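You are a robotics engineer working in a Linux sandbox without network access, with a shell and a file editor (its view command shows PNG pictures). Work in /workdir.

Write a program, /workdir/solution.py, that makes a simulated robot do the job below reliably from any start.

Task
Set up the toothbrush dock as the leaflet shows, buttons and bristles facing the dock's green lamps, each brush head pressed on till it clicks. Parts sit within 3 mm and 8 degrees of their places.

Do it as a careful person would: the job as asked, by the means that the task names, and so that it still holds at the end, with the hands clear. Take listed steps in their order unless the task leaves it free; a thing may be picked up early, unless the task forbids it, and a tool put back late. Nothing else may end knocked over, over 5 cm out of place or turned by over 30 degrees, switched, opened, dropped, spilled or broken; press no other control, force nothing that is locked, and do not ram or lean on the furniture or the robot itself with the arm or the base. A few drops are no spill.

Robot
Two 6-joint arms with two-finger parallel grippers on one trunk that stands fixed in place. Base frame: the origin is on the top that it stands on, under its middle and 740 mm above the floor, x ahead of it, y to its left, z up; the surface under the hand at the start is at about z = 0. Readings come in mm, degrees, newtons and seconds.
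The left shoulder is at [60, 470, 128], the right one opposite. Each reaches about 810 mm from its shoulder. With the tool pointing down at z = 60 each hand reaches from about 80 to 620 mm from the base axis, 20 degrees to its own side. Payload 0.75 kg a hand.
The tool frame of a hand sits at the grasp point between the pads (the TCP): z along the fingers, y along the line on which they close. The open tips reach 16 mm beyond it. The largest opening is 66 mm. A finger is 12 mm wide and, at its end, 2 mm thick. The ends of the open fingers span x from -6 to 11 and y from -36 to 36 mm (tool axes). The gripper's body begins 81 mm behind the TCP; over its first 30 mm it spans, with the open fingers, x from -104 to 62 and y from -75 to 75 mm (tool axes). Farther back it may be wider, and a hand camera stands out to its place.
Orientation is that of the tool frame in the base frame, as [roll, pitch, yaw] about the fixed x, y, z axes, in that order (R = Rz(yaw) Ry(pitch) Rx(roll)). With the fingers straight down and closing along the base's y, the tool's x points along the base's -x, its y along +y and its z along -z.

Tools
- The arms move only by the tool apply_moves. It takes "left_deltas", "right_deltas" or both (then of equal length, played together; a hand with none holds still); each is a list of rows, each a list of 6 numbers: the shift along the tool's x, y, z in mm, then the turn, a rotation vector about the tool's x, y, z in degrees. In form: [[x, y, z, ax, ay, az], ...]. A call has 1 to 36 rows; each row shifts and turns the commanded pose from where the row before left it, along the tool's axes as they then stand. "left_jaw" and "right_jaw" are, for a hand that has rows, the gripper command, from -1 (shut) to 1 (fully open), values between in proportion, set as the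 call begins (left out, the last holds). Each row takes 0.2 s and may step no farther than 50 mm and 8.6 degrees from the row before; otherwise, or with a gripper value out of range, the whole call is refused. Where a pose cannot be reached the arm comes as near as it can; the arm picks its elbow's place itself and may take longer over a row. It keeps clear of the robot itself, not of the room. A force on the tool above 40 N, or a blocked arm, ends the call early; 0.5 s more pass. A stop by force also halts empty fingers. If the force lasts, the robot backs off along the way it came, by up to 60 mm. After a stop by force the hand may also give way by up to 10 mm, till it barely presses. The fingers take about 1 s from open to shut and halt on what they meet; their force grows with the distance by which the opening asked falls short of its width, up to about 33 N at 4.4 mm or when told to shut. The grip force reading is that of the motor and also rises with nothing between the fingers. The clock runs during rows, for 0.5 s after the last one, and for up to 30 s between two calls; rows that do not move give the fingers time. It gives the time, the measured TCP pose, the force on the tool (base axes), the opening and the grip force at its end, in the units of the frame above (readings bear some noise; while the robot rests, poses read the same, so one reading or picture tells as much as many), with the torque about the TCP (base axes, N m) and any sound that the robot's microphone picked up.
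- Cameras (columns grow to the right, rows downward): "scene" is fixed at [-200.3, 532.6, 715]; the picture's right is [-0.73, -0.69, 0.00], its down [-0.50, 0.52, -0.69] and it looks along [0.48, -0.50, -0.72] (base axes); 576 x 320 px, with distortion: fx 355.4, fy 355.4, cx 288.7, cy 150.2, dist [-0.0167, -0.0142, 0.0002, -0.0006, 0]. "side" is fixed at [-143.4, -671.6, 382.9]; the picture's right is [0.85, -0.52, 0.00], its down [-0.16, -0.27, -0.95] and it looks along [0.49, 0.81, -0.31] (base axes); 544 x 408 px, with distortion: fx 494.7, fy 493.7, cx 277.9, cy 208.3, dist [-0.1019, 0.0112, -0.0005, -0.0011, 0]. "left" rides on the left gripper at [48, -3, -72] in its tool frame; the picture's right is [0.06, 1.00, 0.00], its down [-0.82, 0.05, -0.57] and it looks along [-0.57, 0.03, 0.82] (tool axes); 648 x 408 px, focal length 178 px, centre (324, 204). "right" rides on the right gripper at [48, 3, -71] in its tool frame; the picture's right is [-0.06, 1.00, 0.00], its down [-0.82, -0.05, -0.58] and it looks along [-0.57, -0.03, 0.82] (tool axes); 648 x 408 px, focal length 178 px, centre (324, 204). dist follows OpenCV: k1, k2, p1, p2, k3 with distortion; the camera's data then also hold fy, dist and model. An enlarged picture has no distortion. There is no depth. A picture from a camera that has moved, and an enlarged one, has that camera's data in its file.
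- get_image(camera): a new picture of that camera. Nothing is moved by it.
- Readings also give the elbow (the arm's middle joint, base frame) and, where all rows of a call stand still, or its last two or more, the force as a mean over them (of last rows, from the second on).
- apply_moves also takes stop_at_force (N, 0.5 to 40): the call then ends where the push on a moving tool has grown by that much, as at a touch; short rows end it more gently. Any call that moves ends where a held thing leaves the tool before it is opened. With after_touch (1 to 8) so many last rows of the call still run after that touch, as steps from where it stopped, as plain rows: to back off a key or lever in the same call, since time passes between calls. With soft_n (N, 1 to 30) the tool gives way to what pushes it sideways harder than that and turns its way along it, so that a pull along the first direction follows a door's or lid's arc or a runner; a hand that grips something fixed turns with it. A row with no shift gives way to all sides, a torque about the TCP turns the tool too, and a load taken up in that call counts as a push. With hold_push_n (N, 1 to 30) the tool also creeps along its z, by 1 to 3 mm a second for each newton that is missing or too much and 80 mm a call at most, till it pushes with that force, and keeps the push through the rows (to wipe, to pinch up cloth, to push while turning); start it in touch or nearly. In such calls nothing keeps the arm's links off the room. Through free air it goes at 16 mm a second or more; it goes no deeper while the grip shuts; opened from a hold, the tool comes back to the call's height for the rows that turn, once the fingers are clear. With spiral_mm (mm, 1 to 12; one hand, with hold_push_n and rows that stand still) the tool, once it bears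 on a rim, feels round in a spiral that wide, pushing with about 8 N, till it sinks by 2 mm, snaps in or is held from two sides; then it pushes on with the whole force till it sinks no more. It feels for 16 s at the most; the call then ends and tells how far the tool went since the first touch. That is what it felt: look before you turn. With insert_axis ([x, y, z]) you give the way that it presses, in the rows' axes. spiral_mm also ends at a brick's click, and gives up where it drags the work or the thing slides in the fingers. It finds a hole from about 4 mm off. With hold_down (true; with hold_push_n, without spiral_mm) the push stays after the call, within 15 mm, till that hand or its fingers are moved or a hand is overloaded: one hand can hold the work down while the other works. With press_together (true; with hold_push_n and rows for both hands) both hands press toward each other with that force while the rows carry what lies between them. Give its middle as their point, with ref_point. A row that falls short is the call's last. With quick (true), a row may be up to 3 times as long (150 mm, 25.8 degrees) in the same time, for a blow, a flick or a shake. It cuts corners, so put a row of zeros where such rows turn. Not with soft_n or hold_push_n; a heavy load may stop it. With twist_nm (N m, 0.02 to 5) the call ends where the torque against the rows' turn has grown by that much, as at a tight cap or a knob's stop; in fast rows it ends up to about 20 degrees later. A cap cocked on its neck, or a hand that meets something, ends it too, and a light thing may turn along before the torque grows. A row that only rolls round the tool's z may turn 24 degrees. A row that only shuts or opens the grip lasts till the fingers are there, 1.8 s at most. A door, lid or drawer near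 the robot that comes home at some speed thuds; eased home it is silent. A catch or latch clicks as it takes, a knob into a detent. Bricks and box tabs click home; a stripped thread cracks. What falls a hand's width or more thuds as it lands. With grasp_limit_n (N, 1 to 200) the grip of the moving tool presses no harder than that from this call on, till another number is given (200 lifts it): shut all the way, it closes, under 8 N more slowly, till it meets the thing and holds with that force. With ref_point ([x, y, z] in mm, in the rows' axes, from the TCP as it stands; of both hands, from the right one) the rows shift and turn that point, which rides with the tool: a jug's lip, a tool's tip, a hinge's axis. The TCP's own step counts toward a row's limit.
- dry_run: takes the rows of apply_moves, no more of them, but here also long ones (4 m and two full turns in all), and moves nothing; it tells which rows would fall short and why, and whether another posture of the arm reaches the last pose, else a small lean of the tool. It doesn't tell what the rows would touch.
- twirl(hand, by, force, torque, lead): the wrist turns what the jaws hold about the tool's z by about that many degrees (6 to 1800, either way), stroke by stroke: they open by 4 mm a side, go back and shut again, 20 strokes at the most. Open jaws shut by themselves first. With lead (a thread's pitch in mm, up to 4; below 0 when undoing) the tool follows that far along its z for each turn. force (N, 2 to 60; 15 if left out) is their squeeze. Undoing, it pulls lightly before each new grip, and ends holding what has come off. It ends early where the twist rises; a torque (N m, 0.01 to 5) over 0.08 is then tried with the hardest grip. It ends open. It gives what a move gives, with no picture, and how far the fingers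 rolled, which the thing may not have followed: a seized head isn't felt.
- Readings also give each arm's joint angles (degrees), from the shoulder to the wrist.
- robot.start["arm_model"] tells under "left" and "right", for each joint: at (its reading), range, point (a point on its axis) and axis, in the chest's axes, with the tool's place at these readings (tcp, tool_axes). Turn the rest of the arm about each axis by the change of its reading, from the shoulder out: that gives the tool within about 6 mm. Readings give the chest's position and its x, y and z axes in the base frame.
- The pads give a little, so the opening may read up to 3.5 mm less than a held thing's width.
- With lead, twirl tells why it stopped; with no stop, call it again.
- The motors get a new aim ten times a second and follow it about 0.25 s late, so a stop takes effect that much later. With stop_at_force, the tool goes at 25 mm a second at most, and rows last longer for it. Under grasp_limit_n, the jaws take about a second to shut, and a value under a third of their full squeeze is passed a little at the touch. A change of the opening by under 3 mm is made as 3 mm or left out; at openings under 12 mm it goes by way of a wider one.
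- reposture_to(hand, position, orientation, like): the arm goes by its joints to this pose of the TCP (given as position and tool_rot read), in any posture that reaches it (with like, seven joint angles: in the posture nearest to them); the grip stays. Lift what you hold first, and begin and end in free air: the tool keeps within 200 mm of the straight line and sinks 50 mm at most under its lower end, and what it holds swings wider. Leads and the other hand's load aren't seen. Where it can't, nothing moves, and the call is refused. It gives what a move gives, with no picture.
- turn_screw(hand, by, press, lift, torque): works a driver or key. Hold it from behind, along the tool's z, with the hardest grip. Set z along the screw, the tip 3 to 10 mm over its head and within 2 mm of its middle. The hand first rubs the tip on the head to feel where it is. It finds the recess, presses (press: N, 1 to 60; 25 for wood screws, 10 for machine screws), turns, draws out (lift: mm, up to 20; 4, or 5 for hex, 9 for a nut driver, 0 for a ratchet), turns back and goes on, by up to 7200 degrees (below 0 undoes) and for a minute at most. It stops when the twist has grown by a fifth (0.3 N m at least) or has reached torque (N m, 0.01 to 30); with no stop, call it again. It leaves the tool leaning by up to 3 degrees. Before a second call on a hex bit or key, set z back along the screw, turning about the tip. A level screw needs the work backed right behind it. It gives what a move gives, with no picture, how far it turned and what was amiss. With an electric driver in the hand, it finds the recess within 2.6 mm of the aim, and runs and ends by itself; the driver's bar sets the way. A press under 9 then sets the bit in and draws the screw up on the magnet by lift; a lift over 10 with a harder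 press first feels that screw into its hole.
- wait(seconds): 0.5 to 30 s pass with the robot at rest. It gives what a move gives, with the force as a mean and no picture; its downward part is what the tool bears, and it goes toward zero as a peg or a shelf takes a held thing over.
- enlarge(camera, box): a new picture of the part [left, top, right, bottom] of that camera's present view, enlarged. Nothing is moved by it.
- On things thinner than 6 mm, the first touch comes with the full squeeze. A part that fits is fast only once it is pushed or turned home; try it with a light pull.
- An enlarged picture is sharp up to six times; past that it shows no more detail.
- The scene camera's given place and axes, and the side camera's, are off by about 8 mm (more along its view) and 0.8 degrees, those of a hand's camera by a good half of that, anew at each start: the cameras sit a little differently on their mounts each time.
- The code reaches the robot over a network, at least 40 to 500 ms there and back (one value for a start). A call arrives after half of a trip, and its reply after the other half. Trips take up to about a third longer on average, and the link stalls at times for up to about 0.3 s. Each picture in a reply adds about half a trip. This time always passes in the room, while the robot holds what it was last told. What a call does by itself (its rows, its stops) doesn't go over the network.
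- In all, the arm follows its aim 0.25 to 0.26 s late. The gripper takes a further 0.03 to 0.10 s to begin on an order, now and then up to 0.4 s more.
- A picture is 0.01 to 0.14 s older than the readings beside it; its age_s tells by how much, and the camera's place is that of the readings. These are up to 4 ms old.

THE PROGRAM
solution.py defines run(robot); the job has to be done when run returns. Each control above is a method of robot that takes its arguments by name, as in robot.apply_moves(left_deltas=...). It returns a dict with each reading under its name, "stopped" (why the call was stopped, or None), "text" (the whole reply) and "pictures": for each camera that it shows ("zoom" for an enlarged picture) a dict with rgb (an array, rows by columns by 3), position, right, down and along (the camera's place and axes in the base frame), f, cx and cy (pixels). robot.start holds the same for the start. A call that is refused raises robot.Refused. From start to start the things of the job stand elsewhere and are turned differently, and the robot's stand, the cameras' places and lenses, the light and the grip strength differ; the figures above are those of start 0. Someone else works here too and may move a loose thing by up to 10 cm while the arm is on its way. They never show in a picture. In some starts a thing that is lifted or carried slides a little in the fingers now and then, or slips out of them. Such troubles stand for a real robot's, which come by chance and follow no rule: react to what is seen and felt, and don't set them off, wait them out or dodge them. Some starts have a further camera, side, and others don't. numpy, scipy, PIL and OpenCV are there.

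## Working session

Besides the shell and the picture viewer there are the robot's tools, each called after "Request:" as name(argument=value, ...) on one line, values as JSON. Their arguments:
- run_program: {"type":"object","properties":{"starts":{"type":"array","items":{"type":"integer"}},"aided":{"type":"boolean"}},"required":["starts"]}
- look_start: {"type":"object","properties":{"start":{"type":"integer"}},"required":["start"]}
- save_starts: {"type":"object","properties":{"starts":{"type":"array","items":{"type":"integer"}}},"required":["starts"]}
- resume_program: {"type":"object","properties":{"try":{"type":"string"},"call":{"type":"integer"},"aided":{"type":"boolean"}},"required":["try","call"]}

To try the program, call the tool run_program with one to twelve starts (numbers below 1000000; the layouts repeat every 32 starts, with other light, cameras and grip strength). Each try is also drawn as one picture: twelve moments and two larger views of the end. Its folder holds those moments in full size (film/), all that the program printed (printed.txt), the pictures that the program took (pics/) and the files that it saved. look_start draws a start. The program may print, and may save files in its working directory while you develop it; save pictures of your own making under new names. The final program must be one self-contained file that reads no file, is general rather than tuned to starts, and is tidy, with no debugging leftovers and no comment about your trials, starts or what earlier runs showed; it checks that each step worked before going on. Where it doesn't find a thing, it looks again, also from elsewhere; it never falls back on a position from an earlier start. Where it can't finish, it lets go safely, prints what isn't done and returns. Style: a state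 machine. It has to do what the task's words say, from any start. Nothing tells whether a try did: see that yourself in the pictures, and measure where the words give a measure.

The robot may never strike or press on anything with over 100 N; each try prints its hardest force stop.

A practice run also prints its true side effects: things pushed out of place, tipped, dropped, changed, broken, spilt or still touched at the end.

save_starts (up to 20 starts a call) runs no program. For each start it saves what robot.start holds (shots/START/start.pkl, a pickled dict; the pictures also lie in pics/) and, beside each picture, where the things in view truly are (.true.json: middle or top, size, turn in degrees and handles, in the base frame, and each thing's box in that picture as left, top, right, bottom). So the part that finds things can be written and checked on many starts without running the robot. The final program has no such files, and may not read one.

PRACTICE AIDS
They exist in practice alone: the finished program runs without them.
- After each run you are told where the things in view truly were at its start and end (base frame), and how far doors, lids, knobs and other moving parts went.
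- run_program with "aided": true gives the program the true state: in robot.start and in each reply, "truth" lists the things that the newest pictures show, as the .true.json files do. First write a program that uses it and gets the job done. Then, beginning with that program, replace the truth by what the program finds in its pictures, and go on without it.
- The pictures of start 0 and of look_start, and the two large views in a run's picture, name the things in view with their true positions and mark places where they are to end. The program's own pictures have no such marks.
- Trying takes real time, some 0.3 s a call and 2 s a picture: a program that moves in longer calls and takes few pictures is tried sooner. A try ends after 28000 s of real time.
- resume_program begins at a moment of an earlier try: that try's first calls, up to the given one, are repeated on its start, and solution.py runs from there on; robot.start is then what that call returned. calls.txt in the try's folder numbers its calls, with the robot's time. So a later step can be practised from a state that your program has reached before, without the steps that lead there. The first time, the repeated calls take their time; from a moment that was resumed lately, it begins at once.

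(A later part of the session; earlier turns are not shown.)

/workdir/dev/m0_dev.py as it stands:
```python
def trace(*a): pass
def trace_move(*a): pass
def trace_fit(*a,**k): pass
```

```bash
cd /workdir/dev; cat m4_parts.py m5_arm.py
```

```text
from m3_edge import *  # BUILD-DROP
# ---------------------------------------------------------------- the things of the job (mm; buttons, bristles and lamps face -y)

FACING_FRONT = spin(0, 90.0)
DOCK_TOP, POST_PITCH, POST_Y, POST_TOP = 22.0, 60.0, 5.4, 42.0
TRAY_FLOOR = 2.5
SHOULDER_TOP, COLLAR_TOP, SHAFT_TOP = 140.2, 149.3, 175.0
BRUSHES = ((PINK, YELLOW), (BLACK, GREEN), (TEAL, ORANGE))   # handle and ring, from the left as the lamps face you
COLOUR_NAMES = {PINK: "pink", BLACK: "black", TEAL: "teal", YELLOW: "yellow", GREEN: "green", ORANGE: "orange"}


def dock_shape():
    shape = Shape().box((200, 85, DOCK_TOP), (0, 0, DOCK_TOP / 2), WHITE, 4, 6.55)
    for k in (-1, 0, 1):
        shape.patch((15.8, 3.84), pose((k * POST_PITCH, -31, DOCK_TOP + 0.2)), LAMP, 1.5)
    return shape


def tray_shape():
    shape = Shape().box((172, 56, 16), (0, 0, 8), SLATE, 4, 0.7, solid=False)
    for k in (-1, 0, 1):
        hole = pose((k * POST_PITCH, 0, 0))
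        shape.circle(5.6, TRAY_FLOOR, (0, 1), (-1, 0), SLATE, 20, frame=hole).circle(5.6, 0, (-1, 0), (0, -1), SLATE, 20, frame=hole)
    for k in (-1, 1):
        shape.solid(box_corners((171.6, 2.5, 15.6), (0, k * 26.55, 8))).solid(box_corners((2.5, 55.6, 15.6), (k * 84.55, 0, 8)))
    shape.cover = Shape().solid(box_corners((172, 56, 16), (0, 0, 8)))
    return shape


def handle_shape(colour):
    shape = Shape().turned([(12.0, 0), (13.9, 3), (13.9, 30), (14.0, 60), (13.9, 90), (13.25, 115), (11.85, 139), (10.6, SHOULDER_TOP)], colour, 2.5, 32)
    shape.turned([(6.55, SHOULDER_TOP), (6.55, COLLAR_TOP - 1.1), (5.45, COLLAR_TOP)], WHITE, 1.7)
    shape.turned([(2.04, COLLAR_TOP), (2.04, SHAFT_TOP - 0.6), (1.44, SHAFT_TOP)], STEEL, 1.7, 12)
    shape.box((10.55, 5, 61.5), (0, -12, 81.3), WHITE, 2, 0.8)
    return shape.circle(4.55, 15.1, (0, 1), (1, 0), BUTTON, 16, marking=True, frame=pose((0, 0, 100.3), FACING_FRONT))


def ring_shape(colour):
    shape = Shape().turned([(11, 0), (11.5, 0.5), (11.5, 8.5), (11, 9)], colour, 2, 40)
    return shape.circle(7.5, 8.3, (0, 1), (-1, 0), colour, 32, 0.7)


def head_shape():
    shape = Shape(plain=True).turned([(7.7, 0), (7.7, 5), (7.52, 13), (6.8, 23), (5.73, 34), (4.25, 46), (3.55, 55), (3.6, 64)], WHITE, 2)
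    cup = pose((0, 0, 69.5), FACING_FRONT)
    return shape.turned([(4.4, -3.6), (6.55, -1.5), (6.55, 3.9)], WHITE, 1.3, frame=cup).turned([(6.0, 3.9), (6.0, 11.35)], WHITE, 1.3, frame=cup)


def finger_shape(width):
    """Both fingers in the tool's frame at an opening."""
    shape = Shape()
    for s in (-1, 1):
        y = s * (width / 2 - 0.08)
        front, back, outer = np.array([8.6, y, 16]), np.array([-1.4, y, 16]), np.array([8.6, y + s * 1.75, 16])
        rise_front, rise_back = np.array([0.201, s * 0.448, -1]), np.array([-0.359, s * 0.101, -1])
        shape.line(outer + rise_front, outer + 22 * rise_front, (1, 0, -0.3), (0, s, 1), BLACK, 0.7, marking=True)
        shape.line(front - (0.7, 0, 0), back + (0.7, 0, 0), (0, -s * 0.3, -1), (0, -s, 1), BLACK, 0.4, marking=True)
        shape.line(back + rise_back, back + 40 * rise_back, (1, 0, 0), (-0.3, -s, 0), BLACK, 1.2, marking=True)
    return shape


def finger_hull(width, side):
    return np.array([(x, side * (width / 2 + y), 16 - up) for up in (0, 85)
                     for x in (-1.4 - 0.36 * up, 8.6 + 0.2 * up) for y in (0.1 * up, 1.75 + 0.45 * up)])


def finger_cover(width):
    """What the fingers hide from the hand's camera, in the tool's frame."""
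    return Shape().solid(finger_hull(width, -1)).solid(finger_hull(width, 1))


def balls_along(a, b, radius, count):
    return np.column_stack([np.linspace(a, b, count), np.full(count, radius)])


def around(radius, heights, count):
    a, z = mesh(np.arange(count) * 2 * np.pi / count, heights)
    return np.column_stack([radius * np.cos(a), radius * np.sin(a), z])


def slab_probes(size, z):
    """Points on a flat thing and points just beside it."""
    x, y = mesh(np.linspace(-1, 1, 8) * (size[0] / 2 - 9), np.linspace(-1, 1, 3) * (size[1] / 2 - 9))
    inner = np.column_stack([x, y, 0 * x + z])
    x, y = np.hstack([mesh(np.linspace(-0.85, 0.85, 7), (-1, 1)), mesh((-1, 1), np.linspace(-0.6, 0.6, 4))])
    return inner, np.column_stack([x * (size[0] / 2 + 14), y * (size[1] / 2 + 14), 0 * x + size[2] / 2])


class Thing:
    """Something on the table: how it looks, the room it takes (boxes, rods and balls) and where it is."""

    def __init__(self, name, kind, shape, stuff, size, probes, boxes=None, rods=(), balls=np.zeros((0, 4))):
        self.name, self.kind, self.shape, self.stuff, self.size = name, kind, shape, stuff, np.array(size, float)
        self.inner, self.outer = probes
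        self.middle = self.size * UP / 2
        self.boxes = [(pose(self.middle), self.size / 2)] if boxes is None else boxes
        self.rods, self.balls = rods, balls
        self.T = None          # pose, while it is known
        self.rests_on = None   # the thing that carries it, if it isn't the table
        self.mark = None       # its number in the calibration
        self.holder = None     # the holder that it comes in
        self.slots = []        # of a holder: where its parts stand


def make_dock():
    size = (200, 85, DOCK_TOP)
    posts = [((k * POST_PITCH, POST_Y, 20), (k * POST_PITCH, POST_Y, POST_TOP - 4.5), 4.5) for k in (-1, 0, 1)]
    return Thing("dock", "dock", dock_shape(), WHITE, size, slab_probes(size, DOCK_TOP), rods=posts)


def make_tray():
    size = (172, 56, 16)
    x, y = mesh(np.linspace(-78, 78, 9), (-20, 0, 20))
    walls = [(pose((0, k * 26.8, 8)), np.array([86, 1.2, 8])) for k in (-1, 1)] + [(pose((k * 84.8, 0, 8)), np.array([1.2, 28, 8])) for k in (-1, 1)]
    return Thing("drip tray", "tray", tray_shape(), SLATE, size, slab_probes(size, 8), walls, balls=np.column_stack([x, y, 0 * x + 8, 0 * x + 8]))


def make_handle(colour):
    probes = around(3, np.linspace(22, 130, 8), 2), np.vstack([around(26, (40, 85, 125), 6), around(4, (-22, 172), 3)])
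    return Thing(COLOUR_NAMES[colour] + " handle", "handle", handle_shape(colour), colour, (28, 28, SHAFT_TOP), probes, [],
                 [((0, 0, 14), (0, 0, 128), 14), ((0, 0, 140), (0, 0, 170), 5)], balls_along((0, 0, 14), (0, 0, 130), 14, 8))


def make_ring(colour):
    return Thing(COLOUR_NAMES[colour] + " ring", "ring", ring_shape(colour), colour, (23, 23, 9), (around(9.2, [6], 10), around(21, [4], 10)), [],
                 [((0, 0, -2), (0, 0, -1), 11.5)], np.column_stack([around(7, [4.5], 6), np.full(6, 4.5)]))


def make_head(number):
    probes = around(1, np.linspace(5, 70, 9), 2), np.vstack([around(18, (10, 35, 60), 6), around(3, (-13, 90), 3)])
    return Thing(f"brush head {number}", "head", head_shape(), WHITE, (15.4, 15.4, 76), probes, [],
                 [((0, 0, 8), (0, 0, 60), 7.5), ((0, 0, 69), (0, -5, 69), 7.5)], balls_along((0, 0, 8), (0, -2, 68), 8, 5))


def make_holder(name, size, pitch, level, peg_top=0.0):
    holder = Thing(name, "holder", Shape().box(size, (0, 0, size[2] / 2), WOOD, 4, 1.0), WOOD, size, slab_probes(size, size[2]),
                   rods=[((k * pitch, 0, 0), (k * pitch, 0, peg_top - 2), 2) for k in (-1, 0, 1) if peg_top])
    holder.slots = [pose((k * pitch, 0, level)) for k in (-1, 0, 1)]
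    return holder


def make_leaflet():
    face = pose((0, -48, 132.5), spin(0, 90 - np.degrees(np.arctan2(96, 265))))
    shape = Shape().patch((420, 282), face, WHITE, 8).solid(np.array([(x, y, z) for x in (-210, 210) for y, z in ((-95, 0), (96, 0), (0, 264))]))
    x, y = mesh(np.linspace(-198, 198, 9), (-130, -90, -30, 40))
    inner = carry(face, np.column_stack([x, y, 0 * x]))
    x, y = np.hstack([mesh(np.linspace(-200, 200, 9), [-162]), mesh((-232, 232), (-135, -115, -95, -70))])
    boxes = [(face @ pose((0, 0, -10)), np.array([210, 141, 10])), (pose((0, 48, 132.5)), np.array([210, 48, 132.5]))]
    return Thing("leaflet", "leaflet", shape, WHITE, (420, 193, 265), (inner, carry(face, np.column_stack([x, y, 0 * x]))), boxes)


def make_pole():
    """The pole between the arms, which is part of the robot."""
    foot, knee = np.array([0.0, 0, 108]), np.array([-156.0, -5, 573])
    shape = Shape().turned([(52, 0), (52, 112)], BLACK, 200, 4).turned([(25, 0), (25, 490)], BLACK, 900, 4, pose(foot, swing(UP, knee - foot)))
    pole = Thing("pole", "pole", shape, BLACK, (330, 104, 580), (None, None), [], [((0, 0, 0), (0, 0, 66), 54), (foot, knee, 28)])
    pole.T = EYE
    return pole


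from m4_parts import *  # BUILD-DROP
from m0_dev import *  # BUILD-DROP
# ---------------------------------------------------------------- arms and their calibration

PLAY = np.array([0.1, 0.75, 0.38, 0.28, 0.38, 0.16])        # degrees by which a moving joint trails its command
STIFFNESS = np.array([0.75, 4.6, 3.9, 0.7, 0.65, 0.2])      # N m per degree
CAMERA_MOUNT = {"left": step_of([47.4, -2.8, -72.35, -28.1, -26.45, 83.66]), "right": step_of([47.35, 2.9, -70.9, -26.87, -28.54, 90.22])}
ARM_DOUBT = np.array([4, 4, 4, 0.5, 0.5, 0.5] + [2.2] * 6 + [0.01, 0.15, 0.15, 0.3, 0.3, 0.01] + [5, 5, 5, 0.4, 0.4, 0.4])
CAMERA_NOISE = spread_of(0.5, 0.5, 0.5, 0.12, 0.12, 0.12)
FULL_OPENING = 66.0


class Interrupted(Exception):
    """A move ended before its last row, or the thing in the hand is gone."""


class Arm:
    """An arm: where its fingers and camera truly are, and moves that allow for the play in its joints."""

    def __init__(self, robot, side):
        self.robot, self.side = robot, side
        self.eye = CAMERA_MOUNT[side]   # the camera, seen from the fingers
        self.set_errors(np.zeros(len(ARM_DOUBT)))
        self.load, self.in_hand, self.held_width = None, None, 0.0
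        self.heard = ""
        self.take(robot.start)
        self.resync()

    def set_errors(self, errors):
        """Errors of the base's pose, the joints' zeros, their sag under weight, and the camera's mount."""
        self.errors = errors
        self.base = pose(SHOULDER[self.side]) @ step_of(errors[:6]) @ pose(-SHOULDER[self.side])
        self.wrist = CAMERA_MOUNT[self.side] @ step_of(errors[18:])

    def bent(self, q):
        return q + self.errors[6:12] + self.errors[12:18] * weight_torques(self.side, q)

    def camera_at(self, q):
        return self.base @ fk(self.side, self.bent(q)) @ self.wrist

    def tool_at(self, q):
        return self.camera_at(q) @ inv(self.eye)

    def joints_for(self, T):
        q = ik(self.side, inv(self.base) @ T @ self.eye @ inv(self.wrist)) - self.errors[6:12]
        return q - self.errors[12:18] * weight_torques(self.side, q)

    def camera_rates(self, q):
        """How the camera's pose, in its own axes, changes with each of the errors."""
        camera = fk(self.side, self.bent(q)) @ self.wrist
        joints = adjoint(pose(R=camera[:3, :3].T)) @ jacobian(self.side, self.bent(q), camera[:3, 3])
        return np.hstack([adjoint(inv(camera) @ pose(SHOULDER[self.side])), joints, joints * weight_torques(self.side, q), np.eye(6)])

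    @property
    def tool(self):
        return self.tool_at(self.q)

    def take(self, reply):
        turn = Rotation.from_euler("xyz", reply[self.side + "_tool_rot"], degrees=True)
        self.q = ik(self.side, pose(reply[self.side + "_position"], turn.as_matrix()))
        self.opening = float(reply[self.side + "_gripper_width"])
        self.force = np.array(reply[self.side + "_force"], float)
        self.heard += " ".join(line for line in reply["text"].lower().splitlines() if "sound" in line or "click" in line)

    def resync(self):
        """Takes the command to stand where the arm does."""
        self.command, self.goal, self.lead = self.q.copy(), self.q.copy(), np.zeros(6)

    def send(self, commands, opening=None, **options):
        """Plays a list of joint commands as rows."""
        rows = []
        for command in commands:
            whole = six(inv(fk(self.side, self.command)) @ fk(self.side, command))
            parts = 1 + int(max(np.linalg.norm(whole[:3]) / 45, np.linalg.norm(whole[3:]) / 8.2))
            poses = fk(self.side, np.linspace(self.command, command, parts + 1))
            rows += six(inv(poses[:-1]) @ poses[1:]).tolist()
            self.command = np.array(command)
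        if opening is not None:
            options[self.side + "_jaw"] = float(np.clip(2 * opening / FULL_OPENING - 1, -1, 1))
        for first in range(0, len(rows), 36):
            reply = self.robot.apply_moves(**{self.side + "_deltas": rows[first:first + 36]}, **options)
            self.take(reply)
            trace_move(self, reply, len(rows))  # DEV
            if reply["stopped"] or "out of reach" in reply["text"]:
                self.resync()
                raise Interrupted(reply["stopped"] or "a pose was out of reach")
            if self.load and opening is None and self.opening < self.held_width - max(1.5, 0.35 * self.held_width):
                self.resync()
                raise Interrupted("the fingers are empty")

    def follow(self, path, pace=30.0, push=0.0, **options):
        """Goes through a list of joint angles at so many mm a row, each joint led by its play."""
        commands = []
        for q in path:
            ends = fk(self.side, np.linspace(self.goal, q, 5))
            steps = six(inv(ends[:-1]) @ ends[1:])
            length = max(np.linalg.norm(steps[:, :3], axis=1).sum() / pace, np.linalg.norm(steps[:, 3:], axis=1).sum() / min(7.0, pace / 2))
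            for point in np.linspace(self.goal, q, 2 + int(length))[1:]:
                self.lead = np.clip(self.lead + 10 * (point - self.goal), -PLAY, PLAY)
                self.goal = point
                commands.append(point + self.lead + push)
        self.send(commands + commands[-1:], **options)

    def learn_offset(self, gain):
        """After a move through free air, what is left of the way shows where the command truly stands."""
        self.command = self.command - gain * np.clip(self.goal - self.q, -1.5, 1.5)

    def travel(self, path, pace=30.0, **options):
        self.follow(path, pace, **options)
        self.learn_offset(0.5)

    def straight_path(self, T, step=15.0):
        """Joint angles along the straight way from the last goal to a pose of the tool."""
        start = self.tool_at(self.goal)
        way = six(inv(start) @ T)
        count = 1 + int(max(np.linalg.norm(way[:3]) / step, np.linalg.norm(way[3:]) / 6))
        path = self.joints_for(np.array([start @ step_of(way * k / count) for k in range(1, count + 1)]))
        if joint_room(path).min() < -0.4:
            raise Interrupted("the way is out of reach")
        return path

    def slide(self, T, pace=15.0, **options):
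        self.follow(self.straight_path(T, pace * 0.95), pace, **options)

    def settle(self, T, tolerance, tries=4, rise=10.0):
        """Comes to rest at a pose from above, every joint leaning the way that it will go on downwards."""
        q, above = self.joints_for(np.array([T, shifted(T, rise * UP)]))
        if joint_room(np.array([q, above])).min() < -0.4:
            raise Interrupted("the place is out of reach")
        way = np.where(q < above, -1, 1) * np.maximum(np.abs(q - above), 0.25)
        for attempt in range(tries):
            self.follow([q - way, q], 6.0)
            miss = six(inv(pose(T[:3, 3])) @ self.tool @ pose(R=T[:3, :3].T))
            trace("settle", miss, self.goal - self.q)  # DEV
            if max(np.linalg.norm(miss[:2]), abs(miss[2]) / 2.5, 2 * np.linalg.norm(miss[3:])) < tolerance:
                return
            if attempt < tries - 1:
                self.learn_offset(0.9 if attempt == 0 else 0.6)

    def yielding(self, force, point):
        """How far the joints' commands must lie ahead for the tool to push with this force at a point."""
        return np.degrees(jacobian(self.side, self.q, point)[:3].T @ force) / 1000 / STIFFNESS

    def relax(self):
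        """Brings the command back to where the arm stands, so that it stops pressing."""
        self.goal, self.lead = self.q.copy(), np.zeros(6)
        self.send(list(np.linspace(self.command, self.goal, 3)[1:]))

    def set_opening(self, opening, **options):
        self.send([self.command] * 5, opening, **options)


class Calibration:
    """Fits the errors of both arms, and the places of the things that they saw, to all sightings at once."""

    def __init__(self, arms):
        self.arms, self.marks, self.sightings = arms, [], []
        self.cov = np.diag(np.tile(ARM_DOUBT ** 2, len(arms)))

    def _rates(self, arm, q, seen, mark):
        rates = np.zeros((6, len(self.arms) * len(ARM_DOUBT) + 3 * len(self.marks)))
        first = self.arms.index(arm) * len(ARM_DOUBT)
        rates[:, first:first + len(ARM_DOUBT)] = adjoint(inv(seen)) @ arm.camera_rates(q)
        if mark is not None:
            first = len(self.arms) * len(ARM_DOUBT) + 3 * mark
            rates[:, first:first + 3] = -np.eye(6)[:, [0, 1, 5]]
        return rates

    def doubt(self, arm, q, T, mark=None):
        """Covariance, in a thing's axes, of where it appears to this arm's camera."""
        seen = inv(arm.camera_at(q)) @ T
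        rates = self._rates(arm, q, seen, mark)
        return rates @ self.cov @ rates.T + moved_spread(inv(seen), CAMERA_NOISE)

    def add(self, arm, q, fit, mark=None):
        """Takes in the sighting of a thing that stands on the table, and returns the number of its mark."""
        seen = inv(arm.camera_at(q)) @ fit.T
        if mark is None:
            mark = len(self.marks)
            self.marks.append(upright(*fit.T[:2, 3], 0, yaw_of(fit.T)))
        info = fit.info / 12
        weight = info @ np.linalg.inv(np.eye(6) + moved_spread(inv(seen), CAMERA_NOISE) @ info)
        self.sightings.append((arm, q, seen, (weight + weight.T) / 2, mark))
        for _ in range(3):
            self._improve()
        return mark

    def _improve(self):
        errors = np.concatenate([arm.errors for arm in self.arms] + [np.zeros(3 * len(self.marks))])
        prior = np.concatenate([np.tile(ARM_DOUBT ** -2, len(self.arms)), np.full(3 * len(self.marks), 1e-6)])
        normal, pull = np.diag(prior), prior * errors
        for arm, q, seen, weight, mark in self.sightings:
            miss, rates = six(inv(self.marks[mark]) @ arm.camera_at(q) @ seen), self._rates(arm, q, seen, mark)
            normal += rates.T @ weight @ rates
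            pull += rates.T @ weight @ miss
        self.cov = np.linalg.inv(normal)
        errors -= self.cov @ pull
        for k, arm in enumerate(self.arms):
            arm.set_errors(errors[k * len(ARM_DOUBT):(k + 1) * len(ARM_DOUBT)])
        for k, (x, y, yaw) in enumerate(errors[len(self.arms) * len(ARM_DOUBT):].reshape(-1, 3)):
            self.marks[k] = self.marks[k] @ upright(x, y, 0, yaw)
```

```bash
cd /workdir/dev; cat m6_space.py
```

```text
from m5_arm import *  # BUILD-DROP
from scipy.sparse.csgraph import dijkstra  # BUILD-TOP
# ---------------------------------------------------------------- free space and ways through it

FINGER_LEVELS = (2.0, 10.0, 20.0, 32.0, 46.0, 62.0, 80.0)   # mm from the tips
TIP_BALLS = 12
HAND_BALLS = np.array([(x, y, -97, 16) for x in (-18, 18) for y in (-46, -16, 16, 46)]
                      + [(53, 0, -83, 16), (-78, 0, -123, 29), (-45, 0, -132, 20), (0, 0, -135, 34), (0, 0, -172, 36), (0, 0, -205, 40)], float)
JOINT_COST = np.array([1.0, 1.0, 0.8, 0.4, 0.4, 0.3])
FAR = 60.0


def hand_balls(opening):
    """Balls that fill the hand, in the tool's frame; those of the fingertips come first."""
    balls = []
    for up in FINGER_LEVELS:
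        radius = min(0.9 + 0.175 * up, 12.5)
        for x in np.linspace(-1.4 - 0.36 * min(up, 66) + radius, 8.6 + 0.2 * min(up, 66) - radius, 3):
            balls += [(x, s * (opening / 2 + 0.1 * up + radius), 16 - up, radius) for s in (-1, 1)]
    return np.vstack([balls, HAND_BALLS])


def link_points(arm, q):
    """Shoulder, elbow and wrist."""
    return carry(arm.base, chain(arm.side, arm.bent(q))[1][..., 1:4, :])


class Space:
    """The room that one arm has among the things and the other arm."""

    def __init__(self, arm, other, placed, floor=0.0):
        self.arm, self.floor = arm, floor
        self.boxes = [(inv(T @ place), half) for thing, T in placed for place, half in thing.boxes]
        self.rods = [(*carry(T, [a, b]), r) for thing, T in placed for a, b, r in thing.rods]
        if other:
            shoulder, elbow, wrist = link_points(other, other.goal)
            hand = carry(other.tool_at(other.goal), (0, 0, -50))
            self.rods += [(shoulder * (1, 1, 0), shoulder, 100), (shoulder, elbow, 75), (elbow, wrist, 70), (wrist, hand, 115)]
        self.own_base = (SHOULDER[arm.side] * (1, 1, 0), SHOULDER[arm.side] + 60 * UP, 105)

    def gaps(self, q, opening, load=np.zeros((0, 4)), tips_may_touch=False):
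        """For each set of joint angles, the gap to the table and to each obstacle."""
        balls = np.vstack([hand_balls(opening), load])
        shoulder, elbow, wrist = np.moveaxis(link_points(self.arm, q), -2, 0)
        links = [elbow + k * (wrist - elbow) for k in (0, 0.2, 0.4, 0.6, 0.8)] + [shoulder + k * (elbow - shoulder) for k in (0.5, 0.75)]
        points = np.concatenate([carry(self.arm.tool_at(q), balls[:, :3]), np.stack(links, 1)], 1)
        radii = np.concatenate([balls[:, 3], (52, 45, 40, 40, 40, 45, 48)])
        heights = (points[..., 2] - radii)[:, TIP_BALLS if tips_may_touch else 0:-2]
        gaps = [heights.min(1) - self.floor, self._to_rod(points[:, :-7], radii[:-7], *self.own_base)]
        return np.minimum(np.column_stack(gaps + self._to_obstacles(points, radii)), FAR)

    def room_for(self, points, radii):
        """The least gap between each set of balls and the obstacles."""
        return np.min(self._to_obstacles(points, radii), 0)

    def _to_obstacles(self, points, radii):
        gaps = []
        low, high = points.min((0, 1)) - FAR - 50, points.max((0, 1)) + FAR + 50
        for back, half in self.boxes:
            local = np.abs(carry(back, points)) - half
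            gaps.append((np.sqrt(np.square(np.maximum(local, 0)).sum(-1)) - radii).min(1))
        for a, b, r in self.rods:
            near = (np.minimum(a, b) - r < high).all() and (np.maximum(a, b) + r > low).all()
            gaps.append(self._to_rod(points, radii, a, b, r) if near else np.full(len(points), FAR))
        return gaps

    @staticmethod
    def _to_rod(points, radii, a, b, r):
        d = points - a
        along = d @ (b - a)
        share = np.clip(along / ((b - a) @ (b - a)), 0, 1)
        square = np.einsum("ijk,ijk->ij", d, d) - 2 * share * along + share ** 2 * ((b - a) @ (b - a))
        return (np.sqrt(np.maximum(square, 0)) - r - radii).min(1)

    def route(self, start, end, opening, load=np.zeros((0, 4))):
        """A list of joint angles that leads from start to end, as wide of everything as it can, or None."""
        nodes = np.vstack([start, end, self._by_ways(start, end)])
        room = self.gaps(nodes, opening, load)
        for margin in (30.0, 18.0, 10.0):
            keep = room.min(1) >= margin
            keep[:2] = True
            path = self._search(nodes[keep], room[:2], margin, opening, load)
            if path is not None:
                return path
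        return None

    def _by_ways(self, start, end):
        shares, rises, outwards = mesh((0, 0.2, 0.5, 0.8, 1), (25, 70, 130, 200), (-130, -60, 0, 70))
        tools = self.arm.tool_at(start + shares[:, None] * (end - start))
        radial = unit((tools[:, :3, 3] - SHOULDER[self.arm.side]) * (1, 1, 0))
        regular = self.arm.joints_for(shifted(tools, rises[:, None] * UP + outwards[:, None] * radial))
        dice = np.random.default_rng(0)
        mixed = start + dice.random((90, 6)) * (end - start) + dice.normal(size=(90, 6)) * (10, 14, 18, 6, 12, 20) - (0, 12, 8, 0, 0, 0)
        nodes = np.vstack([regular, mixed])
        nodes = nodes[joint_room(nodes) > 0.5]
        leans = self.arm.tool_at(np.vstack([start, end, nodes]))[:, 2, 2]
        return nodes[leans[2:] < max(leans[0], leans[1], -0.85) + 0.05]

    def _search(self, nodes, end_room, margin, opening, load):
        cost = np.linalg.norm((nodes[:, None] - nodes[None]) * JOINT_COST, axis=2) + 6.0
        checked = set()
        for _ in range(70):
            total, before = dijkstra(cost, indices=0, return_predecessors=True)
            if not np.isfinite(total[1]):
                return None
            order = [1]
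            while order[0] != 0:
                order.insert(0, before[order[0]])
            for a, b in zip(order, order[1:]):
                if (a, b) not in checked:
                    sweep = np.abs(nodes[b] - nodes[a]) @ (8, 8, 7, 4, 5, 2)
                    shares = np.linspace(0, 1, 3 + int(sweep / 22))
                    needed = margin
                    for node, gone in ((a, shares), (b, 1 - shares)):
                        if node < 2:
                            needed = np.minimum(needed, end_room[node] - 2.5 + 0.06 * sweep * gone[:, None])
                    if (self.gaps(nodes[a] + shares[:, None] * (nodes[b] - nodes[a]), opening, load) < needed).any():
                        cost[a, b] = cost[b, a] = 0
                        break
                    checked.add((a, b))
            else:
                return list(nodes[order[1:]])
        return None


def posture_cost(q):
    """Dislike of joint limits and of a stretched arm; infinite out of reach."""
    room = joint_room(q)
    cost = 3 * ramp(room, 7, 0) ** 2 + 3 * ramp(np.nan_to_num(q[..., 2]), 45, 14) ** 2
    return np.where(room > 0.6, cost, np.inf)


# ---------------------------------------------------------------- grasps

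PAD = np.array([3.6, 0.0, 12.0])   # middle of the pads' ends, in the tool's frame
TILTS = (0, -10, 10, -20, 20, -28, 28, -35, 35, -41, 41, 47)


class Grasps:
    """Ways to hold a thing: tool poses in its frame, the widths held, the openings to come with, and their drawbacks."""

    def __init__(self, R, points, width, opening, cost):
        self.tools = pose(points - R @ PAD, R)
        self.width, self.opening, self.cost = (np.broadcast_to(v, len(R)).astype(float) for v in (width, opening, cost))

    def __add__(self, other):
        for name in ("tools", "width", "opening", "cost"):
            setattr(self, name, np.concatenate([getattr(self, name), getattr(other, name)]))
        return self


def pads_above(clear, tilt):
    """Height of the pads when the lowest corner of the fingertips is just clear of a level."""
    return clear + (16 - PAD[2]) * np.cos(np.radians(tilt)) + 5 * np.abs(np.sin(np.radians(tilt)))


def grasps_of(thing, T):
    """All grasps worth trying on a thing that lies or stands like this."""
    if thing.kind == "tray":
        return tray_grasps()
    if thing.kind != "ring" and lean_of(T) > 40:
        return lying_grasps(thing, T)
    heading, tilt = mesh(np.arange(-180, 180, 10), TILTS)
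    R, off_front = tool_down(heading, tilt), np.abs(wrap(heading + 90))
    if thing.kind == "ring":
        return Grasps(R, np.outer(pads_above(1.8, tilt), UP), 23.0, 40.0, 0.0)
    if thing.kind == "head":
        return Grasps(R, np.outer(pads_above(6.0, tilt), UP), 15.0, 36.0, 0.6 * np.abs(np.cos(np.radians(off_front))))
    over_button = np.abs(off_front - 90) < 49
    return Grasps(R, np.outer(pads_above(106.0, tilt), UP), 26.5, 44.0, np.where(over_button, np.inf, 3.0 * (off_front > 90) + np.abs(np.sin(np.radians(off_front)))))


def lying_grasps(thing, T):
    """Grasps from above on a handle or head that has fallen over, leaning so that it can be stood up again."""
    height, width = (120.0, 26.0) if thing.kind == "handle" else (20.0, 14.5)
    up = T[2, :3]
    turn, tilt = mesh((0, 180), (42, 47, 52, 60, 70))
    R = tool_down(np.degrees(np.arctan2(-up[1], -up[0])) + turn, np.where(turn == 0, tilt, -tilt))
    return Grasps(R, height * UP + 0.06 * width * R[:, :, 2] * (1, 1, 0), width, width + 20, 0.0)


def tray_grasps():
    x, heading, tilt = mesh((0, -20, 20, -45, 45, -70, 70), (0, 180), TILTS)
    grasps = Grasps(tool_down(heading, tilt), np.column_stack([x, 0 * x, pads_above(3.5, tilt)]), 56.0, FULL_OPENING, (x / 22) ** 2)
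    x, y, heading, tilt = mesh((0, -35, 35, -70, 70), (-26.8, 26.8), (0, 180), TILTS)
    grasps += Grasps(tool_down(heading, tilt), np.column_stack([x, y, pads_above(4.5, tilt)]), 2.5, 20.0, 25 + (x / 22) ** 2)
    x, heading, tilt = mesh((-84.8, 84.8), (-90, 90), TILTS)
    return grasps + Grasps(tool_down(heading, tilt), np.column_stack([x, 0 * x, pads_above(4.5, tilt)]), 2.5, 20.0, 45.0)


# ---------------------------------------------------------------- choosing arm, grasp and, where needed, a place to put a part down on the way

RISE_OVER = {"tray": 45.0, "handle": 88.0, "ring": 48.0, "head": 88.0}   # lift that clears a part, or takes it clear of its seat
RELAY_COST = 9.0


def likenesses_of(thing):
    """The turns about its axis that leave a thing as it was."""
    return pose(R=spin(2, np.arange(0.0, 360.0, {"ring": 10, "tray": 180}.get(thing.kind, 360))))


def reach_cost(arm, tools, rise):
    lean = np.degrees(np.arccos(np.clip(-tools[..., 2, 2], -1, 1)))
    return posture_cost(arm.joints_for(tools)) + 0.3 * posture_cost(arm.joints_for(shifted(tools, rise * UP))) + (lean / 15) ** 2


def hand_cost(space, tools, openings, rise):
    """Cost of having the open hand at each of these poses; infinite where it doesn't fit or reach."""
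    cost = reach_cost(space.arm, tools, rise)
    for opening in np.unique(openings):
        rows = np.flatnonzero((openings == opening) & np.isfinite(cost))
        if len(rows):
            gaps = space.gaps(space.arm.joints_for(tools[rows]), opening, tips_may_touch=True)
            cost[rows] += np.where(gaps.min(1) < 1.5, np.inf, (6 * ramp(gaps, 18, 0) ** 3).sum(1))
    return cost


class Plan:
    """One move of a part by one arm: to its seat, or else to a spot on the table."""

    def __init__(self, cost, arm, grasps, k, spot=None):
        self.cost, self.arm, self.spot = cost, arm, spot
        self.tool, self.width, self.opening = grasps.tools[k], grasps.width[k], grasps.opening[k]


class Planner:
    def __init__(self, arms, others, part, seat):
        self.arms, self.others, self.part, self.seat = arms, others, part, seat
        self.rise = RISE_OVER[part.kind]

    def space(self, arm, T):
        return Space(arm, None, self.others + [(self.part, T)])

    def costs_at(self, arm, T, grasps, rows=slice(None)):
        return hand_cost(self.space(arm, T), T @ grasps.tools[rows], grasps.opening[rows], self.rise)

    def seat_costs(self, arm, grasps):
        """For each grasp, the cost at the seat, with the part turned in the best of the ways that look alike."""
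        cost = self.costs_at(arm, self.seat, grasps) + grasps.cost
        if self.part.kind in ("ring", "tray"):
            twins = likenesses_of(self.part)[:, None] @ grasps.tools
            order = {key.tobytes(): k for k, key in enumerate(grasps.tools.round(3) + 0.0)}
            cost = np.min([cost[[order[key.tobytes()] for key in twin.round(3) + 0.0]] for twin in twins], 0)
        return cost

    def best(self, barred=()):
        """The cheapest plan, or None; barred lists (arm, tool pose in the part's frame) that did not work."""
        grasps, picks, plans = grasps_of(self.part, self.part.T), {}, []
        for arm in self.arms:
            picks[arm] = self.costs_at(arm, self.part.T, grasps) + 0.3 * grasps.cost
            for tool in [tool for who, tool in barred if who is arm]:
                picks[arm] += 12.0 * (np.abs(grasps.tools - tool)[:, :3, :3].max((1, 2)) < 0.3)
            if np.isfinite(picks[arm]).any():
                total = picks[arm] + self.seat_costs(arm, grasps)
                plans.append(Plan(total.min(), arm, grasps, total.argmin()))
        least = min(cost.min() for cost in picks.values())
        if plans and min(plan.cost for plan in plans) > least + RELAY_COST:
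            plans += self.relays(grasps, picks)
        return min((plan for plan in plans if np.isfinite(plan.cost)), key=lambda plan: plan.cost, default=None)

    def free_spots(self):
        """Poses on the table where the part can stand clear of everything, and how crowded they are."""
        x, y, yaw = mesh(np.arange(100, 470, 35), np.arange(-385, 390, 35), np.arange(0, 360, 360 if self.part.kind == "ring" else 30))
        spots = pose(np.column_stack([x, y, 0 * x]), spin(2, yaw))
        room = Space(self.arms[0], None, self.others).room_for(carry(spots, self.part.balls[:, :3]), self.part.balls[:, 3])
        return spots[room > 18], 3 * ramp(room[room > 18], FAR, 18) ** 2

    def relays(self, grasps, picks):
        spots, crowding = self.free_spots()
        later = grasps_of(self.part, EYE)
        legs = [[self._leg(arm, grasps, picks[arm], spots) for arm in self.arms],
                [self._leg(arm, later, self.seat_costs(arm, later), spots) for arm in self.arms]]
        hope = crowding + sum(np.min([leg[-1] for leg in pair], 0) for pair in legs)
        plans, tried = [], []
        for s in np.argsort(hope):
            if not np.isfinite(hope[s]) or len(tried) > 40 or any(plan.cost < hope[s] + RELAY_COST + 1.5 for plan in plans):
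                break
            if sum(np.array_equal(spots[s, :3, 3], place) for place in tried) >= 3:
                continue
            tried.append(spots[s, :3, 3])
            first, second = ([(cost + self.costs_at(arm, spots[s], held, rows), arm, rows) for arm, held, rows, cost, _ in pair if len(rows)] for pair in legs)
            total, arm, rows = min(first, key=lambda leg: leg[0].min())
            plans.append(Plan(total.min() + min(leg[0].min() for leg in second) + crowding[s] + RELAY_COST, arm, grasps, rows[total.argmin()], spots[s]))
        return plans

    def _leg(self, arm, grasps, cost, spots):
        """The most promising grasps for one leg of a relay, and the least that the leg may cost at each spot."""
        rows = np.argsort(cost)[:48:2]
        rows = rows[np.isfinite(cost[rows])]
        hope = (reach_cost(arm, spots[:, None] @ grasps.tools[rows], self.rise) + cost[rows]).min(1) if len(rows) else np.full(len(spots), np.inf)
        return arm, grasps, rows, cost[rows], hope
```

```bash
cd /workdir/dev; cat m7_eyes.py
```

```text
from m6_space import *  # BUILD-DROP
# ---------------------------------------------------------------- finding and measuring things

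TABLE_COLOUR = np.array([82.4, 63.2, 50.7])   # as it looks where white is neutral
TABLE_AREA = ((-210, 660), (-500, 620))
CLEAR_ROWS = 150                              # the fingers hide what lies below this row of a hand's picture
PANEL = np.array([(x, -14.6, z) for x in (-3.5, 3.5) for z in (56, 66, 76, 86, 109)], float)
LAMPS = np.array([(k * POST_PITCH + x, -31, DOCK_TOP) for k in (-1, 0, 1) for x in (-4, 0, 4)], float)
LEAST_SHARE = {"dock": 0.6, "tray": 0.55, "holder": 0.45, "leaflet": 0.3, "handle": 0.5, "ring": 0.6, "head": 0.5}


def table_gain(pic):
    """The gain that gives the table its usual colour, or None if too little of it shows."""
    x, y = mesh(np.arange(-60, 560, 8), np.arange(-420, 460, 8))
    uv = pic.project(np.column_stack([x, y, 0 * x]))
    uv = uv[pic.holds(uv)].astype(int)
    r, g, b = pic.raw[uv[:, 1], uv[:, 0]].T
    brown = (r > 1.12 * g) & (r > 1.3 * b) & (r > 30)
    return TABLE_COLOUR / np.median([r[brown], g[brown], b[brown]], 1) if brown.sum() > 150 else None


def silhouette(pic, corners):
    """The pixels covered by the hull of some points."""
    mask = np.zeros(pic.raw.shape[:2], np.uint8)
    local = carry(inv(pic.camera), corners)
    pairs = (local[:, None] + np.linspace(0, 1, 9)[:, None, None, None] * (local[None] - local[:, None])).reshape(-1, 3)
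    ahead = local if local[:, 2].min() > 8 else pairs[pairs[:, 2] > 8]
    if len(ahead) > 2:
        uv = np.clip(pic.centre + pic.f * ahead[:, :2] / ahead[:, 2:], -5000, 5000)
        cv2.fillConvexPoly(mask, cv2.convexHull(uv.round().astype(np.int32)), 1)
    return mask > 0


def open_view(pic, things):
    """The pixels that show neither the fingers nor one of these things."""
    hidden = np.zeros(pic.raw.shape[:2], bool)
    if pic.arm:
        for side in (-1, 1):
            hidden |= silhouette(pic, carry(pic.arm.tool_at(pic.q), finger_hull(pic.opening, side)))
    for thing in things:
        hidden |= silhouette(pic, carry(thing.T, thing.shape.corners))
    return cv2.dilate(hidden.astype(np.uint8), np.ones((3, 3), np.uint8)) == 0


class Evidence:
    """Where in some pictures the colour of a thing shows."""

    def __init__(self, pics, thing, known):
        self.thing, self.maps = thing, []
        for pic in pics:
            like, seen = cv2.blur(search_likeness(pic.rgb, thing.stuff), (2, 2)), open_view(pic, known)
            self.maps.append((pic, np.pad(like * seen, 1), np.pad(seen, 1)))

    def _sample(self, points):
        for pic, like, seen in self.maps:
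            u, v = np.moveaxis(np.clip(pic.project(points) + 1.5, 0, pic.size + 1).astype(int), -1, 0)
            yield like[v, u], seen[v, u]

    def scores(self, poses):
        """Each picture's vote on each pose: up to 0.6 where colour fills the thing and ends with it, 0 where nothing shows."""
        inner = [(like - 0.4 * seen).mean(-1) for like, seen in self._sample(carry(poses, self.thing.inner))]
        outer = [like.mean(-1) for like, _ in self._sample(carry(poses, self.thing.outer))]
        return np.array(inner) - 0.6 * np.array(outer)

    def best(self, poses, count=3, apart=35.0):
        """The likeliest of these poses, well apart from each other, with their scores."""
        found = []
        if len(poses):
            scores = np.concatenate([self.scores(poses[k:k + 4000]).sum(0) for k in range(0, len(poses), 4000)])
            middles = carry(poses, self.thing.middle[None])[:, 0]
            while len(found) < count and scores.max() > 0.08:
                k = scores.argmax()
                found.append((float(scores[k]), poses[k]))
                scores[np.linalg.norm(middles - middles[k], axis=1) < apart] = -1
        return found

    def spread_over(self, rest, area, step, yaws):
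        """Poses all over an area, in one way of resting, where the thing's colour shows at all."""
        x, y = mesh(np.arange(*area[0], step), np.arange(*area[1], step))
        middle = carry(rest, self.thing.inner).mean(0)
        nearby = np.column_stack([x, y, 0 * x + middle[2]])[:, None] + around(0.3 * self.thing.size[1], [0], 4)
        shows = np.max([like.mean(-1) for like, _ in self._sample(nearby)], 0)
        rows = np.argsort(-shows)[:min((shows > 0.3).sum(), 60000 // len(yaws))]
        turns = pose(R=spin(2, np.asarray(yaws, float))) @ shifted(rest, middle * (-1, -1, 0))
        return shifted(turns[None], np.column_stack([x, y, 0 * x])[rows, None]).reshape(-1, 4, 4)


def search_likeness(rgb, stuff):
    """Likeness in a picture whose brightness is known from the table."""
    top = rgb.max(-1)
    brightness = {WHITE: ramp(top, 105, 140), WOOD: ramp(top, 90, 115), SLATE: ramp(top, 45, 65) * ramp(top, 175, 145), BLACK: ramp(top, 80, 55)}
    return (likeness(rgb, stuff) * brightness.get(stuff, 1.0)).astype(np.float32)


def guesses(evidence, area=TABLE_AREA):
    """The likeliest poses of a thing, whether it is in its holder, stands on the table or has fallen over."""
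    thing, all_round = evidence.thing, np.arange(0, 360, 10)
    if thing.kind == "leaflet":
        return evidence.best(evidence.spread_over(EYE, ((380, 800), (-400, 500)), 12, np.arange(-126, -52, 4)), apart=70)
    if thing.kind == "ring":
        return evidence.best(evidence.spread_over(EYE, area, 3, [0]))
    if thing.kind not in ("handle", "head"):
        return evidence.best(evidence.spread_over(EYE, area, 7, np.arange(0, 180, 6)))
    held = evidence.best(thing.holder.T @ np.array(thing.holder.slots)) if thing.holder.T is not None else []
    if held and held[0][0] > 0.25:
        return held
    lying = pose((0, 0, thing.size[0] / 2), spin(0, -90.0))
    loose = np.concatenate([evidence.spread_over(EYE, area, 4, [0]), evidence.spread_over(lying, area, 6, all_round)])
    return sorted(held + evidence.best(loose, 4), key=lambda guess: -guess[0])


def loose_spread(T, across, yaw, up=0.5, lean=0.3):
    """Covariance, in a thing's axes, of a doubt that is given along and about the table's axes, at the thing's origin."""
    return moved_spread(pose(R=T[:3, :3].T), spread_of(across, across, up, lean, lean, yaw))


class Eyes:
    def __init__(self, robot, arms, things):
        self.robot, self.things = robot, things
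        self.calibration = Calibration(arms)
        self.lens = {arm.side: Picture(robot.start["pictures"][arm.side]) for arm in arms}
        self.gain = {side: table_gain(lens) for side, lens in self.lens.items()}

    def known(self, but=None):
        return [thing for thing in self.things if thing.T is not None and thing is not but]

    def picture(self, arm, points=None, pad=6.0):
        """The whole view of a hand's camera, or the part of it that holds these points."""
        if points is None:
            data = self.robot.get_image(camera=arm.side)["pictures"][arm.side]
        else:
            lens = self.lens[arm.side]
            lens.camera = arm.camera_at(arm.q)
            uv = np.clip(lens.project(points), 0, lens.size)
            size = lens.size * np.clip(((np.ptp(uv, axis=0) + 2 * pad) / lens.size).max(), 1 / 6, 1)
            corner = np.clip((uv.min(0) + uv.max(0) - size) / 2, 0, lens.size - size)
            data = self.robot.enlarge(camera=arm.side, box=[float(v) for v in (*corner, *(corner + size))])["pictures"]["zoom"]
        pic = Picture(data)
        pic.arm, pic.opening, pic.q = arm, arm.opening, ik(arm.side, pic.given @ inv(CAMERA_MOUNT[arm.side]))
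        pic.camera = arm.camera_at(pic.q)
        gain = table_gain(pic) if points is None else None
        self.gain[arm.side] = self.gain[arm.side] if gain is None else gain
        if self.gain[arm.side] is not None:
            pic.rgb = pic.raw * self.gain[arm.side].astype(np.float32)
        if arm.load:
            arm.load.T = arm.tool_at(pic.q) @ arm.in_hand
        return pic

    def in_the_way(self, eye, thing, T):
        """The shapes and poses of things that may stand between an eye and this thing."""
        sight, found = carry(T, thing.middle) - eye, []
        for other in self.known(but=thing):
            offset = carry(other.T, other.middle) - eye
            gap = np.linalg.norm(offset - sight * np.clip(offset @ sight / (sight @ sight), 0, 1))
            if gap < (np.linalg.norm(other.size) + np.linalg.norm(thing.size)) / 2:
                found.append((other.shape, other.T))
        return found

    def fit(self, pics, thing, T, cov, starts=(EYE,)):
        """The best fit of a thing's outline from one or more starting turns; None if it is poor."""
        pic = pics[0]
        others = self.in_the_way(pic.camera[:3, 3], thing, T) + [(finger_cover(pic.opening), pic.arm.tool_at(pic.q))]
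        fits = [fit_pose(pics, thing.shape, T @ turn, moved_spread(inv(turn), cov), others) for turn in starts]
        fit = max(fits, key=lambda fit: fit.share - 0.1 * fit.miss)
        trace_fit(pics, thing, T, cov, others, fit, starts)  # DEV
        return fit if fit.share >= LEAST_SHARE[thing.kind] and fit.count >= 20 else None

    def measure(self, arm, thing, cov, focus=None):
        """Fits a thing that should be where it was last seen."""
        points = carry(thing.T, thing.shape.corners if focus is None else focus)
        pic = self.picture(arm, points)
        return self.fit([pic], thing, thing.T, cov + self.calibration.doubt(arm, pic.q, thing.T))

    def identify(self, arm, thing, T, cov, mark=None):
        """Fits a thing of which only the rough place is known, and finds out which way it faces."""
        cov = cov + self.calibration.doubt(arm, arm.q, T, mark)
        reach = 2.5 * np.sqrt(np.linalg.eigvalsh(cov[:3, :3]).max())
        pic = self.picture(arm, carry(T, box_corners(thing.size + reach, thing.middle)))
        if reach > 12 and thing.kind != "leaflet":
            T = self._centred(pic, thing, T, reach)
            cov = cov * min(1.0, (25 / reach) ** 2) + loose_spread(T, 2, 2 * (thing.kind != "ring"), min(reach / 3, 8), min(reach / 25, 1.5))
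        if thing.kind == "handle":
            fit = self.fit([pic], thing, T, cov, pose(R=spin(2, np.array([0.0, 180.0]))))
            turn = fit and self._panel_turn(pic, fit.T)
            if turn is None:
                return fit, pic, False
            return self.fit([pic], thing, fit.T @ turn, spread_of(1.5, 1.5, 1.5, 0.5, 0.5, 6)), pic, True
        turns = pose(R=spin(2, np.arange(0.0, 360, 45 if thing.kind == "head" else 360)))
        fit = self.fit([pic], thing, T, cov + spread_of(0, 0, 0, 0, 0, 14 * (thing.kind == "head")), turns)
        if fit and thing.kind == "dock":
            turns = fit.T @ pose(R=spin(2, np.array([0.0, 180.0])))
            lit = likeness(pic.colours(pic.project(carry(turns, LAMPS))), LAMP).mean(1)
            fit = self.fit([pic], thing, turns[lit.argmax()], moved_spread(inv(turns[lit.argmax()]) @ T, cov) / 4) if lit.max() > 0.2 else None
        return fit, pic, True

    def _centred(self, pic, thing, T, reach):
        """The pose near T at which the thing's colour best fills its outline."""
        yaws = (-12, -8, -4, 0, 4, 8, 12) if thing.kind != "ring" and (thing.size[0] > 100 or lean_of(T) > 40) else [0]
        x, y, yaw = mesh(*[np.linspace(-reach, reach, 21)] * 2, yaws)
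        middle = carry(T, thing.middle)
        poses = shifted(turned_about(T, middle, spin(2, yaw)), np.column_stack([x, y, 0 * x]))
        scores = Evidence([pic], thing, []).scores(poses)[0]
        good = scores > scores.max() - 0.02
        return shifted(turned_about(T, middle, spin(2, yaw[good].mean())), (x[good].mean(), y[good].mean(), 0))

    @staticmethod
    def _panel_turn(pic, T):
        """The turn of a handle that puts its white panel where white shows; None if the panel is out of sight."""
        turns = pose(R=spin(2, np.arange(0.0, 360, 4)))
        points = carry(T @ turns, PANEL)
        facing = -((T @ turns)[:, :3, 1] * unit(pic.camera[:3, 3] - points.mean(1))).sum(1)
        rgb = pic.colours(pic.project(points))
        white = (ramp(saturation(rgb), 0.2, 0.1) * ramp(rgb.min(-1), 60, 100)).mean(1) * ramp(facing, 0.12, 0.3)
        white = gaussian_filter1d(white, 2, mode="wrap")
        return turns[white.argmax()] if white.max() > 0.4 else None

    def find_fingers(self, arm, pics):
        """Sets where the camera sits on the hand from pictures of the fingers."""
        place, cov, found = EYE, spread_of(4.5, 3, 4.8, 0.3, 0.3, 0.3), False
        for pic in pics:
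            pic.camera = CAMERA_MOUNT[arm.side]
            fit = fit_pose([pic], finger_shape(pic.opening), place, cov, rounds=6)
            trace("fingers", arm.side, six(fit.T), fit.share)  # DEV
            if fit.share > 0.6:
                place, cov, found = fit.T, np.linalg.inv(np.linalg.inv(cov) + fit.info / 30), True
        arm.eye = inv(place) @ CAMERA_MOUNT[arm.side]
        return found

    def viewpoints(self, space, thing, T, facing=None, fresh=False):
        """Joint angles from which an arm sees the whole thing, the best first."""
        arm, lens, dice = space.arm, self.lens[space.arm.side], np.random.default_rng(len(self.calibration.sightings))
        middle, count = carry(T, thing.middle), 5000
        places = np.column_stack([middle[:2] + dice.normal(size=(count, 2)) * 170, dice.uniform(max(space.floor + 45, 120), 350, count)])
        turns = tool_down(dice.uniform(-180, 180, count), dice.uniform(-28, 32, count)) @ spin(0, dice.uniform(-12, 12, count))
        q = arm.joints_for(pose(places, turns))
        q = q[joint_room(q) > 5]
        cameras = arm.camera_at(q)
        local = carry(inv(cameras), carry(T, thing.inner if thing.kind == "leaflet" else box_corners(thing.size + 20, thing.middle)))
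        uv = lens.centre + lens.f * local[..., :2] / np.maximum(local[..., 2:], 1)
        outside = ((uv < (60, 8)) | (uv > (lens.size[0] - 60, CLEAR_ROWS))).any(-1).mean(-1)
        sight = cameras[:, :3, 3] - middle
        slope = unit(sight)[:, 2]
        cost = 12 * outside + np.linalg.norm(sight, axis=1) / 130 + 4 * ramp(slope, 0.75, 0.35) + np.linalg.norm((q - arm.goal) * JOINT_COST, axis=1) / 130
        if facing is not None:
            cost -= 5 * np.minimum(unit(sight) @ facing, 0.6)
        earlier = [seen[1] for seen in self.calibration.sightings if seen[0] is arm]
        if fresh and earlier:
            cost -= np.linalg.norm((q[:, None] - np.array(earlier)) * (1, 1, 1, 1.5, 1.5, 0.5), axis=2).min(1) / 25
        rows = np.argsort(cost)[:120]
        rows = rows[(outside[rows] < 0.55) & (space.gaps(q[rows], arm.opening, load_balls(arm)).min(1) > 22)][:25] if len(rows) else rows
        points = carry(T, thing.inner) + 2 * UP
        for row in rows:
            eye = cameras[row, :3, 3]
            hidden = np.zeros(len(points), bool)
            for shape, place in self.in_the_way(eye, thing, T):
                hidden |= shape.cover.blocks(carry(inv(place), eye), carry(inv(place), points), 0.0)
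            cost[row] += 6 * hidden.mean()
        return q[rows[np.argsort(cost[rows])]]


def load_balls(arm):
    """Balls that fill what the hand holds, in the tool's frame."""
    if not arm.load:
        return np.zeros((0, 4))
    return np.column_stack([carry(arm.in_hand, arm.load.balls[:, :3]), arm.load.balls[:, 3]])
```

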